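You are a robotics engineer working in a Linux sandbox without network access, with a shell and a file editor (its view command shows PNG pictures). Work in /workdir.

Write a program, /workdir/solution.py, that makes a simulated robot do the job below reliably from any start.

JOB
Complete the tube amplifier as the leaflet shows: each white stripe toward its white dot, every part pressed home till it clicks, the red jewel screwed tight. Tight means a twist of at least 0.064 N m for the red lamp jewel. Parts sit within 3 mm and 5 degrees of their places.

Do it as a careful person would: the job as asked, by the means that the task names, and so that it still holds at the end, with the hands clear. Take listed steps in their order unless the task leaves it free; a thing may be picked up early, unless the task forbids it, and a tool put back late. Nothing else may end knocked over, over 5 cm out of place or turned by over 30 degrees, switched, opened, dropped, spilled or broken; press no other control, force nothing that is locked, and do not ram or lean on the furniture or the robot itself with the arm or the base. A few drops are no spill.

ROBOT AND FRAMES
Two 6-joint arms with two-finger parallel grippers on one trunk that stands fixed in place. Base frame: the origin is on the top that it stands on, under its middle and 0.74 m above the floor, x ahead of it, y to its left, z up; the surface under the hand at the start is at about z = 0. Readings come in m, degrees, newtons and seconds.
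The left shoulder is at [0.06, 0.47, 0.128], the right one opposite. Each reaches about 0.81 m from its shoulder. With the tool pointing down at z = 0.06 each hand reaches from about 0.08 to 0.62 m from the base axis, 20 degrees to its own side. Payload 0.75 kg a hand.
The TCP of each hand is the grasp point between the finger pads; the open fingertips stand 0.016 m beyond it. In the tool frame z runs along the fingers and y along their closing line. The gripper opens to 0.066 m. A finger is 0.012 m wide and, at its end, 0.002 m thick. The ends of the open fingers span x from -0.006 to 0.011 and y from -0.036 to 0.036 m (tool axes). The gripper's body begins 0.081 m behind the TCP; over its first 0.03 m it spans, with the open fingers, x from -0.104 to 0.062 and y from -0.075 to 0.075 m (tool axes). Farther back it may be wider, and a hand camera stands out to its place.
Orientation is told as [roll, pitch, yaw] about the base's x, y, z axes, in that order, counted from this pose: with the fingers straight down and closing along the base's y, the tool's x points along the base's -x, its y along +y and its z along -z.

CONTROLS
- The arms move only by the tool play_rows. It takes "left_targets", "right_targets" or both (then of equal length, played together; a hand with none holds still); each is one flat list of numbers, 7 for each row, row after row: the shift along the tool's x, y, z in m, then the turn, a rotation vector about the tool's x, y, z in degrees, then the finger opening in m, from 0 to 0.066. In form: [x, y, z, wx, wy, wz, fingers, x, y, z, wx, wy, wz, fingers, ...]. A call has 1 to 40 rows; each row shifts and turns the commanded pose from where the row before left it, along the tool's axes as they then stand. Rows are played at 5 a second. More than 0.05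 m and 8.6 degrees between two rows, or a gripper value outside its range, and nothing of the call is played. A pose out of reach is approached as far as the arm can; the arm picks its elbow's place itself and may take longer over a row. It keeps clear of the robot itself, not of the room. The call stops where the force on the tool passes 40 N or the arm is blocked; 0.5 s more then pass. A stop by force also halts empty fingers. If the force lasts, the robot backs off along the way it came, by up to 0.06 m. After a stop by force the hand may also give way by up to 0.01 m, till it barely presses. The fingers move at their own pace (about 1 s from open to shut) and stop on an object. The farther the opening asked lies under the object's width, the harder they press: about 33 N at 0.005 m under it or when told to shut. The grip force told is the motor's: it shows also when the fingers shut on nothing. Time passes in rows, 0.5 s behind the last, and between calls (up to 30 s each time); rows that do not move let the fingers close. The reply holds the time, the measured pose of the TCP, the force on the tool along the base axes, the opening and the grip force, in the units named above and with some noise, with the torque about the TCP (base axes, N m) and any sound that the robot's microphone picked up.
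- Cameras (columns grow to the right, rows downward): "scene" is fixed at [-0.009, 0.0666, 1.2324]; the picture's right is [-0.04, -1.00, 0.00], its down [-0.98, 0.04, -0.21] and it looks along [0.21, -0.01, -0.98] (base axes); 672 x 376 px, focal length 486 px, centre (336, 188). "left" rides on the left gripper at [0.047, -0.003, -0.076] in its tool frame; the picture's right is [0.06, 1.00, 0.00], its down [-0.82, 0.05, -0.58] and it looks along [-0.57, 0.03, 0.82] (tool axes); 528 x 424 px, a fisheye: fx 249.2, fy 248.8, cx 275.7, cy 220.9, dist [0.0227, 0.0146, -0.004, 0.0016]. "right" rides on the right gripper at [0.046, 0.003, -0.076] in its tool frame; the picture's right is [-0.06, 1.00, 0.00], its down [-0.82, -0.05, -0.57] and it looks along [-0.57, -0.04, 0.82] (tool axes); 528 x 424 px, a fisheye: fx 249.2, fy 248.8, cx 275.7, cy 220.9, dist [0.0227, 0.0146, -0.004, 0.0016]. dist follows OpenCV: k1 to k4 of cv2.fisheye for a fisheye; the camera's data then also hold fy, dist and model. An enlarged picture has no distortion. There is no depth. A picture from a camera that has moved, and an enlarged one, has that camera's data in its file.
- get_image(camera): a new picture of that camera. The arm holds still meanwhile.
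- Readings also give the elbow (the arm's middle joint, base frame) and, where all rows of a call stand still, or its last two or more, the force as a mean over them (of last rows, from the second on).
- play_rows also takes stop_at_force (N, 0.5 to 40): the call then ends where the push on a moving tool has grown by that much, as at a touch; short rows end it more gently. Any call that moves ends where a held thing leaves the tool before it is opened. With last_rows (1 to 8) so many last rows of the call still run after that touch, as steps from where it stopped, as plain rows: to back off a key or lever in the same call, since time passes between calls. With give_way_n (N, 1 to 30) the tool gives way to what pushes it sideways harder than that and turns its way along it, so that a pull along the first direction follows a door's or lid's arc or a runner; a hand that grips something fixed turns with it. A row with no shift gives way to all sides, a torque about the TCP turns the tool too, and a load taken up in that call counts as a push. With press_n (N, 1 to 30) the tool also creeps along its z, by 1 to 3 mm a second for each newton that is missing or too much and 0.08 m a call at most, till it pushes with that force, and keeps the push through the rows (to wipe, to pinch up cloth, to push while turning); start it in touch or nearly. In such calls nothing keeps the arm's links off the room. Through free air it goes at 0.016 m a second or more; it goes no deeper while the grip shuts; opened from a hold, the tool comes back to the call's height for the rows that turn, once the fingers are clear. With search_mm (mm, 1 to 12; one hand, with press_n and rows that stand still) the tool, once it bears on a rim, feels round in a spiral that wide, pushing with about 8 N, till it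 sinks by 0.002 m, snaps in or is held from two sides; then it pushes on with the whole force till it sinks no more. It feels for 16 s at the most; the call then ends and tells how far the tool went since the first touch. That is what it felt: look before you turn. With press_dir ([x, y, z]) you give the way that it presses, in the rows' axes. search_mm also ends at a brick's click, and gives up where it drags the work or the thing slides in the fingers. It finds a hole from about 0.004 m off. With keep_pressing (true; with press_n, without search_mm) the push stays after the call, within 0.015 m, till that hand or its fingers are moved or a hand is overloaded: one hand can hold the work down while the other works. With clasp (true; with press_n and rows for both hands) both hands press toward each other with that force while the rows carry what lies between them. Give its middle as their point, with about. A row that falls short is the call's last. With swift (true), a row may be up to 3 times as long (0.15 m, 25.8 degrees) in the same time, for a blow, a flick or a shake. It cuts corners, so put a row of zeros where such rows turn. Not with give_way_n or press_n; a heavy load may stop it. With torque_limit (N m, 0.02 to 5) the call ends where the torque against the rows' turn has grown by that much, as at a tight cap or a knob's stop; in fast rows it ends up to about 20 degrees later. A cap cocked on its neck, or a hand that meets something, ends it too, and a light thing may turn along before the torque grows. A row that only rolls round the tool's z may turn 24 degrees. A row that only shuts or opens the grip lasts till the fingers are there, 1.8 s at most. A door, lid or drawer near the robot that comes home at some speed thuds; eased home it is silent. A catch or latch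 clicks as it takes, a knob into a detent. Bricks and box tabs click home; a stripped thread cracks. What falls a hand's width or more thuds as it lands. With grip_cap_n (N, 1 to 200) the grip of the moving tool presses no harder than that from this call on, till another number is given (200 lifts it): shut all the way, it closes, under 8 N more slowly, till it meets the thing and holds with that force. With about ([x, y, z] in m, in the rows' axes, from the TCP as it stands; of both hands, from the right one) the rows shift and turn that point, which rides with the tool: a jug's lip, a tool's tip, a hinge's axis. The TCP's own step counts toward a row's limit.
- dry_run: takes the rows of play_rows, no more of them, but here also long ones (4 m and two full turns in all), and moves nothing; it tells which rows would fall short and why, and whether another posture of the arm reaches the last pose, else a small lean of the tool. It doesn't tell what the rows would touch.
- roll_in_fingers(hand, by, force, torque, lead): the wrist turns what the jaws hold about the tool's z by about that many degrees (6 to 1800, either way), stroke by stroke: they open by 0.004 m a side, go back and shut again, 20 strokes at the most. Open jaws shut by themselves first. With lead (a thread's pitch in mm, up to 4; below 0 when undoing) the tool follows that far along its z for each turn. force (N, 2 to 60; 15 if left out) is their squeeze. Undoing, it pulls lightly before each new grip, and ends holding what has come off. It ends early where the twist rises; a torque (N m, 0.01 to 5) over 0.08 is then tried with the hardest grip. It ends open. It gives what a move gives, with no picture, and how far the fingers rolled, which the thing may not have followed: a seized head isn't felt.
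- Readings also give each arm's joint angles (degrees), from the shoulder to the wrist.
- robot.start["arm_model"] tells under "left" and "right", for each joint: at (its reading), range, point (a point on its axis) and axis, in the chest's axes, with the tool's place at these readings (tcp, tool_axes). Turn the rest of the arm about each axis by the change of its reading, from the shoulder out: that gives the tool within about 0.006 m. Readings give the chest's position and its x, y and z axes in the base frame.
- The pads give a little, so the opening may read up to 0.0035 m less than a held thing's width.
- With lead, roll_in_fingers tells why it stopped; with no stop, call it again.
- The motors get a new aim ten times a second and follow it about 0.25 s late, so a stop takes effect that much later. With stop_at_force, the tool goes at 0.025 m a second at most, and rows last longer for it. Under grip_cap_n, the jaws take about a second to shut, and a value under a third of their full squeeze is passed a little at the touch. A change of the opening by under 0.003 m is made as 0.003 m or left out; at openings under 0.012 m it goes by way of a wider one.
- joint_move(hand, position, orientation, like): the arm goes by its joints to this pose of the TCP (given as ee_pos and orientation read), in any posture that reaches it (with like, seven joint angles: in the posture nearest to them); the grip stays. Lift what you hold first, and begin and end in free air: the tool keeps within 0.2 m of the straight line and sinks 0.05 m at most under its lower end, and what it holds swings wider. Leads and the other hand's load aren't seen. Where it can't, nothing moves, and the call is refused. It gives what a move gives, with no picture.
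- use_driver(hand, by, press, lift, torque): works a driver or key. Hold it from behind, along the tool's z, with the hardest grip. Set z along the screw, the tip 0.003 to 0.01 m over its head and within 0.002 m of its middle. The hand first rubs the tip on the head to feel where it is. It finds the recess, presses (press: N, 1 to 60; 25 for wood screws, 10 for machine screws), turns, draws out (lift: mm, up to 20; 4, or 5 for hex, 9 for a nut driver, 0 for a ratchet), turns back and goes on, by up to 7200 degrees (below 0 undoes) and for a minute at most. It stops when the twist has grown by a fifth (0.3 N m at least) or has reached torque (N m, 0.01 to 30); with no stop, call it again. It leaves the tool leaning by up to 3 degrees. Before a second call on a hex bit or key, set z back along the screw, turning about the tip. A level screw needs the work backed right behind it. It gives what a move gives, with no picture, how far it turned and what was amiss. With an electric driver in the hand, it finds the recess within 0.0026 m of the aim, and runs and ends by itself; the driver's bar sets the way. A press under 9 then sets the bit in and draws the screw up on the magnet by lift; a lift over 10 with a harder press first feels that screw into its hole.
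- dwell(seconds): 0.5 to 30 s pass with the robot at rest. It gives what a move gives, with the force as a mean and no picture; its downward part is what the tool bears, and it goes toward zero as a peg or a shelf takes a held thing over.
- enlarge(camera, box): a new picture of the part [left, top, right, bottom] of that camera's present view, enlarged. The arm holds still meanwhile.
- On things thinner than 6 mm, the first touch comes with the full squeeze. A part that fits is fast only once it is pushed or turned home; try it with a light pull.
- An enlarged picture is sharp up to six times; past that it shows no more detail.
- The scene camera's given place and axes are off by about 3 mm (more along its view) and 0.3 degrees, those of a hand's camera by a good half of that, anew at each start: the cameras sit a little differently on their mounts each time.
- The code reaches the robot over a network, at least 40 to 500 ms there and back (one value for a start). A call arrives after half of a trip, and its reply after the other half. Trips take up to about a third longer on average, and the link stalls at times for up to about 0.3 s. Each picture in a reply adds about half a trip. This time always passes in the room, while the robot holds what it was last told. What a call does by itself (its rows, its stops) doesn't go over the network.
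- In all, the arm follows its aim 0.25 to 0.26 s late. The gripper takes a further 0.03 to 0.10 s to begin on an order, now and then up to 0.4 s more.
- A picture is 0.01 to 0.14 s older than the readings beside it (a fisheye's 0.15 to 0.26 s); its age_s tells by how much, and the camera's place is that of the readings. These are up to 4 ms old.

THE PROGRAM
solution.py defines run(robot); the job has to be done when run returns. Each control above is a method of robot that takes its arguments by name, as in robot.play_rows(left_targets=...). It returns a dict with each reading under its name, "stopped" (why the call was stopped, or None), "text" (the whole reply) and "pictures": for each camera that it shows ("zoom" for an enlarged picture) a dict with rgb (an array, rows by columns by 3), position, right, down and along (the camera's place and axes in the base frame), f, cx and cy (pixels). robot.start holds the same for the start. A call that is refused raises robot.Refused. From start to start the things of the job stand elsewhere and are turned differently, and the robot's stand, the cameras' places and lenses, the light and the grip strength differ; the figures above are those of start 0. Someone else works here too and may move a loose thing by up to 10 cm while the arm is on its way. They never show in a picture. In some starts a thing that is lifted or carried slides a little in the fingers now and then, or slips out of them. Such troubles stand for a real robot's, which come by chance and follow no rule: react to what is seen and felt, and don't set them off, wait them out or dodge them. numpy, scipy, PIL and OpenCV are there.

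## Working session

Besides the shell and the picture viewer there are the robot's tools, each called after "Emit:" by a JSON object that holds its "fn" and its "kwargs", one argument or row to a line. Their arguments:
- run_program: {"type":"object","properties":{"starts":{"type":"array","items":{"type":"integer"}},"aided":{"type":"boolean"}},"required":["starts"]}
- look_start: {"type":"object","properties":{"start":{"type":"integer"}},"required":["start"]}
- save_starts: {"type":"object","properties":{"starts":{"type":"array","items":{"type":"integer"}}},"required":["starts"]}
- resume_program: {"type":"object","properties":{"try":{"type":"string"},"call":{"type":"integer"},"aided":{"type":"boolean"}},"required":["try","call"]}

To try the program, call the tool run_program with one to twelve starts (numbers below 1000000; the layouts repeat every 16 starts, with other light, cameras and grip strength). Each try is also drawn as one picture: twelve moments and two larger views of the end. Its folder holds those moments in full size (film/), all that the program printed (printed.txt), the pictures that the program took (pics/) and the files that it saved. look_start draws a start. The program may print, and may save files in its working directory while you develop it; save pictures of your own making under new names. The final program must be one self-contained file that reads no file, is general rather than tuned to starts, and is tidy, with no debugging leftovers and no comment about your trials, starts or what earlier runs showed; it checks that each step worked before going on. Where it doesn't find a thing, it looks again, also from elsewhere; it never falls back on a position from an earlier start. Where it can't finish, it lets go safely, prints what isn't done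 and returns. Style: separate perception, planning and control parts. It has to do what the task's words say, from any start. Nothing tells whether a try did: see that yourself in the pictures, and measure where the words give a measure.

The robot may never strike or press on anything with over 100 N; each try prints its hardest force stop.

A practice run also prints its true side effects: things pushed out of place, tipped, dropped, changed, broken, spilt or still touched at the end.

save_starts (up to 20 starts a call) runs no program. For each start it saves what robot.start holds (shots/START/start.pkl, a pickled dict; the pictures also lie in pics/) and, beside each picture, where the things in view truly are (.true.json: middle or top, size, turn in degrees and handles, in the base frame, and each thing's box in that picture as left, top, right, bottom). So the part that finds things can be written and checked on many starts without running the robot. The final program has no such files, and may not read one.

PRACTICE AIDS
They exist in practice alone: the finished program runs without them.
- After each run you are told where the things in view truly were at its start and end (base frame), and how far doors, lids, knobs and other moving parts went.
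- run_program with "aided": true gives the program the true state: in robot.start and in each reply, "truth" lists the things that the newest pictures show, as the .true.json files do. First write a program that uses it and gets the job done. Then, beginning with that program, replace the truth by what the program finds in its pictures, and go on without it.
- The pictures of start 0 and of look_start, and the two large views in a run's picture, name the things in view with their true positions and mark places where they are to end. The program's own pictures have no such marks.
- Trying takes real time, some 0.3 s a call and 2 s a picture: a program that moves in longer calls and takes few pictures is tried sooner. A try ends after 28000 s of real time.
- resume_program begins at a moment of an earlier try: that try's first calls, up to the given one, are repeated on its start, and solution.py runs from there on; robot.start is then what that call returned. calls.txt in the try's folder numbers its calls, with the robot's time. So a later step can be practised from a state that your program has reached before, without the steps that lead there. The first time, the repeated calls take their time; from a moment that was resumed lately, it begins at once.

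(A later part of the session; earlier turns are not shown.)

Emit:
{"fn": "run_program", "kwargs": {
  "starts": [176,177,178,179,180,181,182]
}}

```text
start 176: the program ran to its end; ended at 2806 s after 1644 calls; force stops 0; side effects: none; picture: runs/035_start176/film.png
truly, at the start (base frame, m): amplifier chassis middle [0.347, 0.13, 0.069], turned -90.0 degrees; small tube middle [0.173, 0.185, 0.01], turned 176.0 degrees; small tube middle [0.423, -0.124, 0.019], turned 173.0 degrees; small tube middle [0.39, -0.264, 0.019], turned -166.0 degrees; blue capacitor middle [0.167, 0.306, 0.016], turned 72.0 degrees; blue capacitor middle [0.213, 0.445, 0.025], turned -9.0 degrees; brown rectifier tube middle [0.196, 0.585, 0.017], turned 96.0 degrees; black power tube middle [0.335, 0.375, 0.058], turned -113.0 degrees; black power tube middle [0.398, 0.461, 0.024], turned -62.0 degrees; black power tube middle [0.375, 0.527, 0.025], turned 114.0 degrees; black power tube middle [0.287, 0.508, 0.024], turned -22.0 degrees; tube shield middle [0.171, -0.059, 0.013], turned -14.0 degrees; tube shield middle [0.3, -0.185, 0.04], turned -78.0 degrees; tube shield middle [0.251, -0.204, 0.022], turned -39.0 degrees; pointer knob middle [0.163, -0.112, 0.01], turned 112.0 degrees; pointer knob middle [0.094, -0.193, 0.01], turned 91.0 degrees
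truly, at the end (base frame, m): amplifier chassis middle [0.347, 0.13, 0.069], turned -90.0 degrees; small tube middle [0.278, 0.17, 0.087], turned -89.0 degrees; small tube middle [0.278, 0.278, 0.087], turned -91.0 degrees; small tube middle [0.278, 0.225, 0.087], turned -89.0 degrees; blue capacitor middle [0.417, 0.118, 0.092], turned 171.0 degrees; blue capacitor middle [0.417, 0.064, 0.092], turned 56.0 degrees; brown rectifier tube middle [0.343, -0.007, 0.111], turned -91.0 degrees; black power tube middle [0.343, 0.272, 0.104], turned -89.0 degrees; black power tube middle [0.343, 0.206, 0.104], turned -89.0 degrees; black power tube middle [0.343, 0.074, 0.104], turned -89.0 degrees; black power tube middle [0.343, 0.14, 0.104], turned -89.0 degrees; tube shield middle [0.278, 0.224, 0.088], turned 177.0 degrees; tube shield middle [0.278, 0.278, 0.088], turned -47.0 degrees; tube shield middle [0.278, 0.17, 0.088], turned -154.0 degrees; pointer knob middle [0.281, 0.116, 0.067], turned -90.0 degrees; pointer knob middle [0.281, 0.07, 0.067], turned -91.0 degrees
The amplifier is complete.

start 177: the program ran to its end; ended at 2422 s after 1577 calls; force stops 0; side effects: none; picture: runs/035_start177/film.png
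truly, at the start (base frame, m): amplifier chassis middle [0.347, 0.13, 0.069], turned -90.0 degrees; small tube middle [0.154, -0.001, 0.01], turned 29.0 degrees; small tube middle [0.461, -0.264, 0.019], turned 165.0 degrees; small tube middle [0.176, -0.305, 0.01], turned -159.0 degrees; blue capacitor middle [0.145, 0.293, 0.016], turned -52.0 degrees; blue capacitor middle [0.383, 0.465, 0.025], turned 167.0 degrees; brown rectifier tube middle [0.46, 0.472, 0.026], turned -72.0 degrees; black power tube middle [0.335, 0.375, 0.058], turned -113.0 degrees; black power tube middle [0.51, 0.38, 0.015], turned 176.0 degrees; black power tube middle [0.404, 0.519, 0.024], turned -93.0 degrees; black power tube middle [0.523, 0.142, 0.015], turned -177.0 degrees; tube shield middle [0.197, 0.064, 0.022], turned 139.0 degrees; tube shield middle [0.3, -0.185, 0.04], turned -78.0 degrees; tube shield middle [0.149, -0.262, 0.013], turned 94.0 degrees; pointer knob middle [0.131, -0.123, 0.01], turned -88.0 degrees; pointer knob middle [0.419, -0.155, 0.019], turned -22.0 degrees
truly, at the end (base frame, m): amplifier chassis middle [0.347, 0.13, 0.069], turned -90.0 degrees; small tube middle [0.277, 0.17, 0.087], turned -89.0 degrees; small tube middle [0.278, 0.278, 0.087], turned -92.0 degrees; blue capacitor middle [0.417, 0.118, 0.092], turned 109.0 degrees; blue capacitor middle [0.417, 0.064, 0.092], turned -169.0 degrees; brown rectifier tube middle [0.343, -0.007, 0.111], turned -90.0 degrees; black power tube middle [0.343, 0.272, 0.104], turned -89.0 degrees; black power tube middle [0.343, 0.206, 0.104], turned -89.0 degrees; black power tube middle [0.343, 0.14, 0.104], turned -89.0 degrees; black power tube middle [0.343, 0.074, 0.104], turned -90.0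 degrees; tube shield middle [0.278, 0.224, 0.088], turned -167.0 degrees; tube shield middle [0.278, 0.278, 0.088], turned -54.0 degrees; tube shield middle [0.278, 0.17, 0.088], turned -174.0 degrees; pointer knob middle [0.281, 0.116, 0.067], turned -90.0 degrees; pointer knob middle [0.281, 0.07, 0.067], turned -92.0 degrees; pointer knob middle [0.281, 0.024, 0.067], turned -90.0 degrees
small tube 1: there is no free way for the right arm
The amplifier is complete.

start 178: the program ran to its end; ended at 2872 s after 1604 calls; force stops 0; side effects: none; picture: runs/035_start178/film.png
truly, at the start (base frame, m): amplifier chassis middle [0.347, 0.03, 0.069], turned -90.0 degrees; small tube middle [0.139, -0.239, 0.01], turned 180.0 degrees; small tube middle [0.264, -0.382, 0.019], turned -93.0 degrees; small tube middle [0.189, -0.422, 0.01], turned -85.0 degrees; blue capacitor middle [0.174, 0.138, 0.02], turned 127.0 degrees; blue capacitor middle [0.41, 0.42, 0.025], turned -3.0 degrees; brown rectifier tube middle [0.293, 0.396, 0.026], turned -178.0 degrees; black power tube middle [0.335, 0.275, 0.058], turned -113.0 degrees; black power tube middle [0.384, 0.348, 0.024], turned 7.0 degrees; black power tube middle [0.52, 0.216, 0.015], turned -46.0 degrees; black power tube middle [0.146, 0.326, 0.015], turned 108.0 degrees; tube shield middle [0.18, 0.037, 0.018], turned -30.0 degrees; tube shield middle [0.3, -0.285, 0.04], turned -78.0 degrees; tube shield middle [0.467, -0.358, 0.022], turned 133.0 degrees; pointer knob middle [0.146, -0.141, 0.01], turned 123.0 degrees; pointer knob middle [0.4, -0.279, 0.019], turned -78.0 degrees
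truly, at the end (base frame, m): amplifier chassis middle [0.347, 0.03, 0.069], turned -90.0 degrees; small tube middle [0.278, 0.125, 0.087], turned -90.0 degrees; blue capacitor middle [0.417, -0.036, 0.092], turned 12.0 degrees; blue capacitor middle [0.417, 0.018, 0.092], turned 101.0 degrees; brown rectifier tube middle [0.343, -0.107, 0.111], turned -92.0 degrees; black power tube middle [0.343, 0.172, 0.104], turned -89.0 degrees; black power tube middle [0.343, 0.106, 0.104], turned -89.0 degrees; black power tube middle [0.343, 0.04, 0.104], turned -90.0 degrees; black power tube middle [0.343, -0.026, 0.104], turned -91.0 degrees; tube shield middle [0.278, 0.124, 0.088], turned -164.0 degrees; tube shield middle [0.278, 0.178, 0.088], turned -122.0 degrees; tube shield middle [0.278, 0.07, 0.088], turned -172.0 degrees; pointer knob middle [0.281, 0.016, 0.067], turned -91.0 degrees; pointer knob middle [0.281, -0.03, 0.067], turned -90.0 degrees; pointer knob middle [0.281, -0.076, 0.067], turned -90.0 degrees; red lamp jewel middle [0.275, -0.128, 0.068], turned -138.0 degrees
blue capacitor 1: the fingers did not get round the blue capacitor
The amplifier is complete.

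start 179: the program ran to its end; ended at 2174 s after 1496 calls; force stops 0; side effects: none; picture: runs/035_start179/film.png
truly, at the start (base frame, m): amplifier chassis middle [0.347, -0.07, 0.069], turned -90.0 degrees; small tube middle [0.165, -0.194, 0.01], turned 64.0 degrees; small tube middle [0.457, -0.434, 0.019], turned -95.0 degrees; small tube middle [0.209, -0.533, 0.01], turned 43.0 degrees; blue capacitor middle [0.197, 0.17, 0.025], turned 57.0 degrees; blue capacitor middle [0.245, 0.245, 0.045], turned -97.0 degrees; brown rectifier tube middle [0.142, 0.307, 0.017], turned -140.0 degrees; black power tube middle [0.335, 0.175, 0.058], turned -113.0 degrees; black power tube middle [0.4, 0.324, 0.024], turned -91.0 degrees; black power tube middle [0.313, 0.279, 0.025], turned -137.0 degrees; black power tube middle [0.228, 0.433, 0.015], turned -104.0 degrees; tube shield middle [0.179, -0.042, 0.019], turned 82.0 degrees; tube shield middle [0.3, -0.385, 0.04], turned -78.0 degrees; tube shield middle [0.276, -0.432, 0.022], turned 154.0 degrees; pointer knob middle [0.127, -0.268, 0.01], turned -34.0 degrees; pointer knob middle [0.581, -0.145, 0.01], turned -45.0 degrees
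truly, at the end (base frame, m): amplifier chassis middle [0.347, -0.07, 0.069], turned -90.0 degrees; small tube middle [0.278, 0.078, 0.087], turned -90.0 degrees; small tube middle [0.278, 0.024, 0.087], turned -90.0 degrees; small tube middle [0.278, -0.03, 0.087], turned -89.0 degrees; blue capacitor middle [0.417, -0.082, 0.092], turned 80.0 degrees; blue capacitor middle [0.417, -0.136, 0.092], turned 61.0 degrees; brown rectifier tube middle [0.343, -0.207, 0.111], turned -91.0 degrees; black power tube middle [0.343, 0.072, 0.104], turned -89.0 degrees; black power tube middle [0.343, 0.006, 0.104], turned -90.0 degrees; black power tube middle [0.343, -0.06, 0.104], turned -90.0 degrees; black power tube middle [0.343, -0.126, 0.104], turned -90.0 degrees; tube shield middle [0.278, -0.03, 0.088], turned 37.0 degrees; tube shield middle [0.278, 0.078, 0.088], turned -74.0 degrees; tube shield middle [0.278, 0.024, 0.088], turned -173.0 degrees; pointer knob middle [0.281, -0.084, 0.067], turned -91.0 degrees; pointer knob middle [0.281, -0.176, 0.067], turned -88.0 degrees
The amplifier is complete.

start 180: the program ran to its end; ended at 2668 s after 1709 calls; force stops 0; side effects: none; picture: runs/035_start180/film.png
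truly, at the start (base frame, m): amplifier chassis middle [0.347, 0.13, 0.069], turned -90.0 degrees; small tube middle [0.197, 0.127, 0.019], turned 25.0 degrees; small tube middle [0.208, -0.343, 0.01], turned 7.0 degrees; small tube middle [0.466, -0.254, 0.019], turned 142.0 degrees; blue capacitor middle [0.231, 0.346, 0.025], turned 73.0 degrees; blue capacitor middle [0.459, 0.453, 0.025], turned 100.0 degrees; brown rectifier tube middle [0.517, 0.292, 0.017], turned -137.0 degrees; black power tube middle [0.335, 0.375, 0.058], turned -113.0 degrees; black power tube middle [0.527, 0.37, 0.015], turned -31.0 degrees; black power tube middle [0.409, 0.444, 0.024], turned 18.0 degrees; black power tube middle [0.56, 0.193, 0.015], turned -84.0 degrees; tube shield middle [0.155, -0.131, 0.013], turned 76.0 degrees; tube shield middle [0.3, -0.185, 0.04], turned -78.0 degrees; tube shield middle [0.319, -0.244, 0.022], turned -87.0 degrees; pointer knob middle [0.384, -0.135, 0.019], turned -61.0 degrees; pointer knob middle [0.152, -0.291, 0.01], turned 70.0 degrees
truly, at the end (base frame, m): amplifier chassis middle [0.347, 0.13, 0.069], turned -90.0 degrees; small tube middle [0.278, 0.224, 0.087], turned -89.0 degrees; small tube middle [0.278, 0.278, 0.087], turned -89.0 degrees; blue capacitor middle [0.417, 0.064, 0.092], turned -169.0 degrees; blue capacitor middle [0.417, 0.118, 0.092], turned 64.0 degrees; brown rectifier tube middle [0.343, -0.007, 0.111], turned -91.0 degrees; black power tube middle [0.343, 0.272, 0.104], turned -89.0 degrees; black power tube middle [0.343, 0.14, 0.104], turned -89.0 degrees; black power tube middle [0.343, 0.206, 0.104], turned -89.0 degrees; black power tube middle [0.343, 0.074, 0.104], turned -90.0 degrees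; tube shield middle [0.278, 0.224, 0.088], turned -146.0 degrees; tube shield middle [0.278, 0.278, 0.088], turned 146.0 degrees; tube shield middle [0.278, 0.17, 0.088], turned -158.0 degrees; pointer knob middle [0.281, 0.07, 0.067], turned -93.0 degrees; pointer knob middle [0.281, 0.116, 0.067], turned -89.0 degrees; pointer knob middle [0.281, 0.024, 0.067], turned -90.0 degrees
small tube 3: the small tube is not where it was seen
The amplifier is complete.

start 181: the program ran to its end; ended at 2032 s after 1505 calls; force stops 0; side effects: none; picture: runs/035_start181/film.png
truly, at the start (base frame, m): amplifier chassis middle [0.347, 0.03, 0.069], turned -90.0 degrees; small tube middle [0.261, -0.174, 0.019], turned 63.0 degrees; small tube middle [0.235, -0.447, 0.01], turned 145.0 degrees; small tube middle [0.293, -0.342, 0.019], turned 144.0 degrees; blue capacitor middle [0.119, 0.211, 0.016], turned -44.0 degrees; blue capacitor middle [0.422, 0.372, 0.025], turned 48.0 degrees; brown rectifier tube middle [0.263, 0.376, 0.027], turned -92.0 degrees; black power tube middle [0.335, 0.275, 0.058], turned -113.0 degrees; black power tube middle [0.508, 0.108, 0.02], turned 43.0 degrees; black power tube middle [0.137, 0.29, 0.015], turned -149.0 degrees; black power tube middle [0.527, 0.274, 0.015], turned 87.0 degrees; tube shield middle [0.122, -0.027, 0.013], turned 149.0 degrees; tube shield middle [0.3, -0.285, 0.04], turned -78.0 degrees; tube shield middle [0.454, -0.358, 0.022], turned -55.0 degrees; pointer knob middle [0.105, -0.11, 0.01], turned 113.0 degrees; pointer knob middle [0.404, -0.259, 0.019], turned 165.0 degrees
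truly, at the end (base frame, m): amplifier chassis middle [0.347, 0.03, 0.069], turned -90.0 degrees; small tube middle [0.278, 0.124, 0.087], turned -89.0 degrees; small tube middle [0.278, 0.178, 0.087], turned -89.0 degrees; blue capacitor middle [0.417, 0.018, 0.092], turned 64.0 degrees; blue capacitor middle [0.417, -0.036, 0.092], turned -178.0 degrees; brown rectifier tube middle [0.343, -0.107, 0.111], turned -91.0 degrees; black power tube middle [0.343, 0.172, 0.104], turned -89.0 degrees; black power tube middle [0.343, -0.026, 0.104], turned -90.0 degrees; black power tube middle [0.343, 0.106, 0.104], turned -89.0 degrees; black power tube middle [0.343, 0.04, 0.104], turned -90.0 degrees; tube shield middle [0.278, 0.07, 0.088], turned -157.0 degrees; tube shield middle [0.278, 0.178, 0.088], turned -144.0 degrees; tube shield middle [0.278, 0.124, 0.088], turned -173.0 degrees; pointer knob middle [0.281, -0.076, 0.067], turned -89.0 degrees; pointer knob middle [0.281, -0.03, 0.067], turned -90.0 degrees; pointer knob middle [0.281, 0.016, 0.067], turned -91.0 degrees
The amplifier is complete.

start 182: the program ran to its end; ended at 2347 s after 1633 calls; force stops 1, the hardest at 40 N; side effects: none; picture: runs/035_start182/film.png
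truly, at the start (base frame, m): amplifier chassis middle [0.344, 0.031, 0.069], turned -90.0 degrees; small tube middle [0.211, -0.187, 0.019], turned -46.0 degrees; small tube middle [0.139, -0.346, 0.01], turned -147.0 degrees; small tube middle [0.416, -0.382, 0.019], turned 53.0 degrees; blue capacitor middle [0.165, 0.246, 0.016], turned 41.0 degrees; blue capacitor middle [0.388, 0.36, 0.025], turned 118.0 degrees; brown rectifier tube middle [0.173, 0.342, 0.023], turned -131.0 degrees; black power tube middle [0.332, 0.276, 0.058], turned -113.0 degrees; black power tube middle [0.289, 0.389, 0.024], turned -179.0 degrees; black power tube middle [0.446, 0.325, 0.024], turned -103.0 degrees; black power tube middle [0.535, 0.023, 0.015], turned -164.0 degrees; tube shield middle [0.19, -0.005, 0.022], turned -101.0 degrees; tube shield middle [0.298, -0.284, 0.04], turned -78.0 degrees; tube shield middle [0.417, -0.243, 0.022], turned -10.0 degrees; pointer knob middle [0.219, -0.256, 0.019], turned -50.0 degrees; pointer knob middle [0.184, -0.348, 0.015], turned 130.0 degrees
truly, at the end (base frame, m): amplifier chassis middle [0.344, 0.03, 0.069], turned -90.0 degrees; small tube middle [0.275, 0.124, 0.087], turned -90.0 degrees; small tube middle [0.275, 0.178, 0.087], turned -90.0 degrees; blue capacitor middle [0.414, 0.019, 0.092], turned 99.0 degrees; blue capacitor middle [0.414, -0.036, 0.092], turned -108.0 degrees; brown rectifier tube middle [0.34, -0.107, 0.111], turned -90.0 degrees; black power tube middle [0.34, 0.172, 0.104], turned -88.0 degrees; black power tube middle [0.34, 0.04, 0.104], turned -90.0 degrees; black power tube middle [0.34, 0.106, 0.104], turned -89.0 degrees; black power tube middle [0.34, -0.026, 0.104], turned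 -90.0 degrees; tube shield middle [0.275, 0.124, 0.088], turned -131.0 degrees; tube shield middle [0.275, 0.178, 0.088], turned -156.0 degrees; tube shield middle [0.275, 0.07, 0.088], turned 142.0 degrees; pointer knob middle [0.278, 0.016, 0.067], turned -91.0 degrees; pointer knob middle [0.278, -0.076, 0.067], turned -90.0 degrees; pointer knob middle [0.278, -0.03, 0.067], turned -90.0 degrees
blue capacitor 1: the blue capacitor does not sit right
The amplifier is complete.
```

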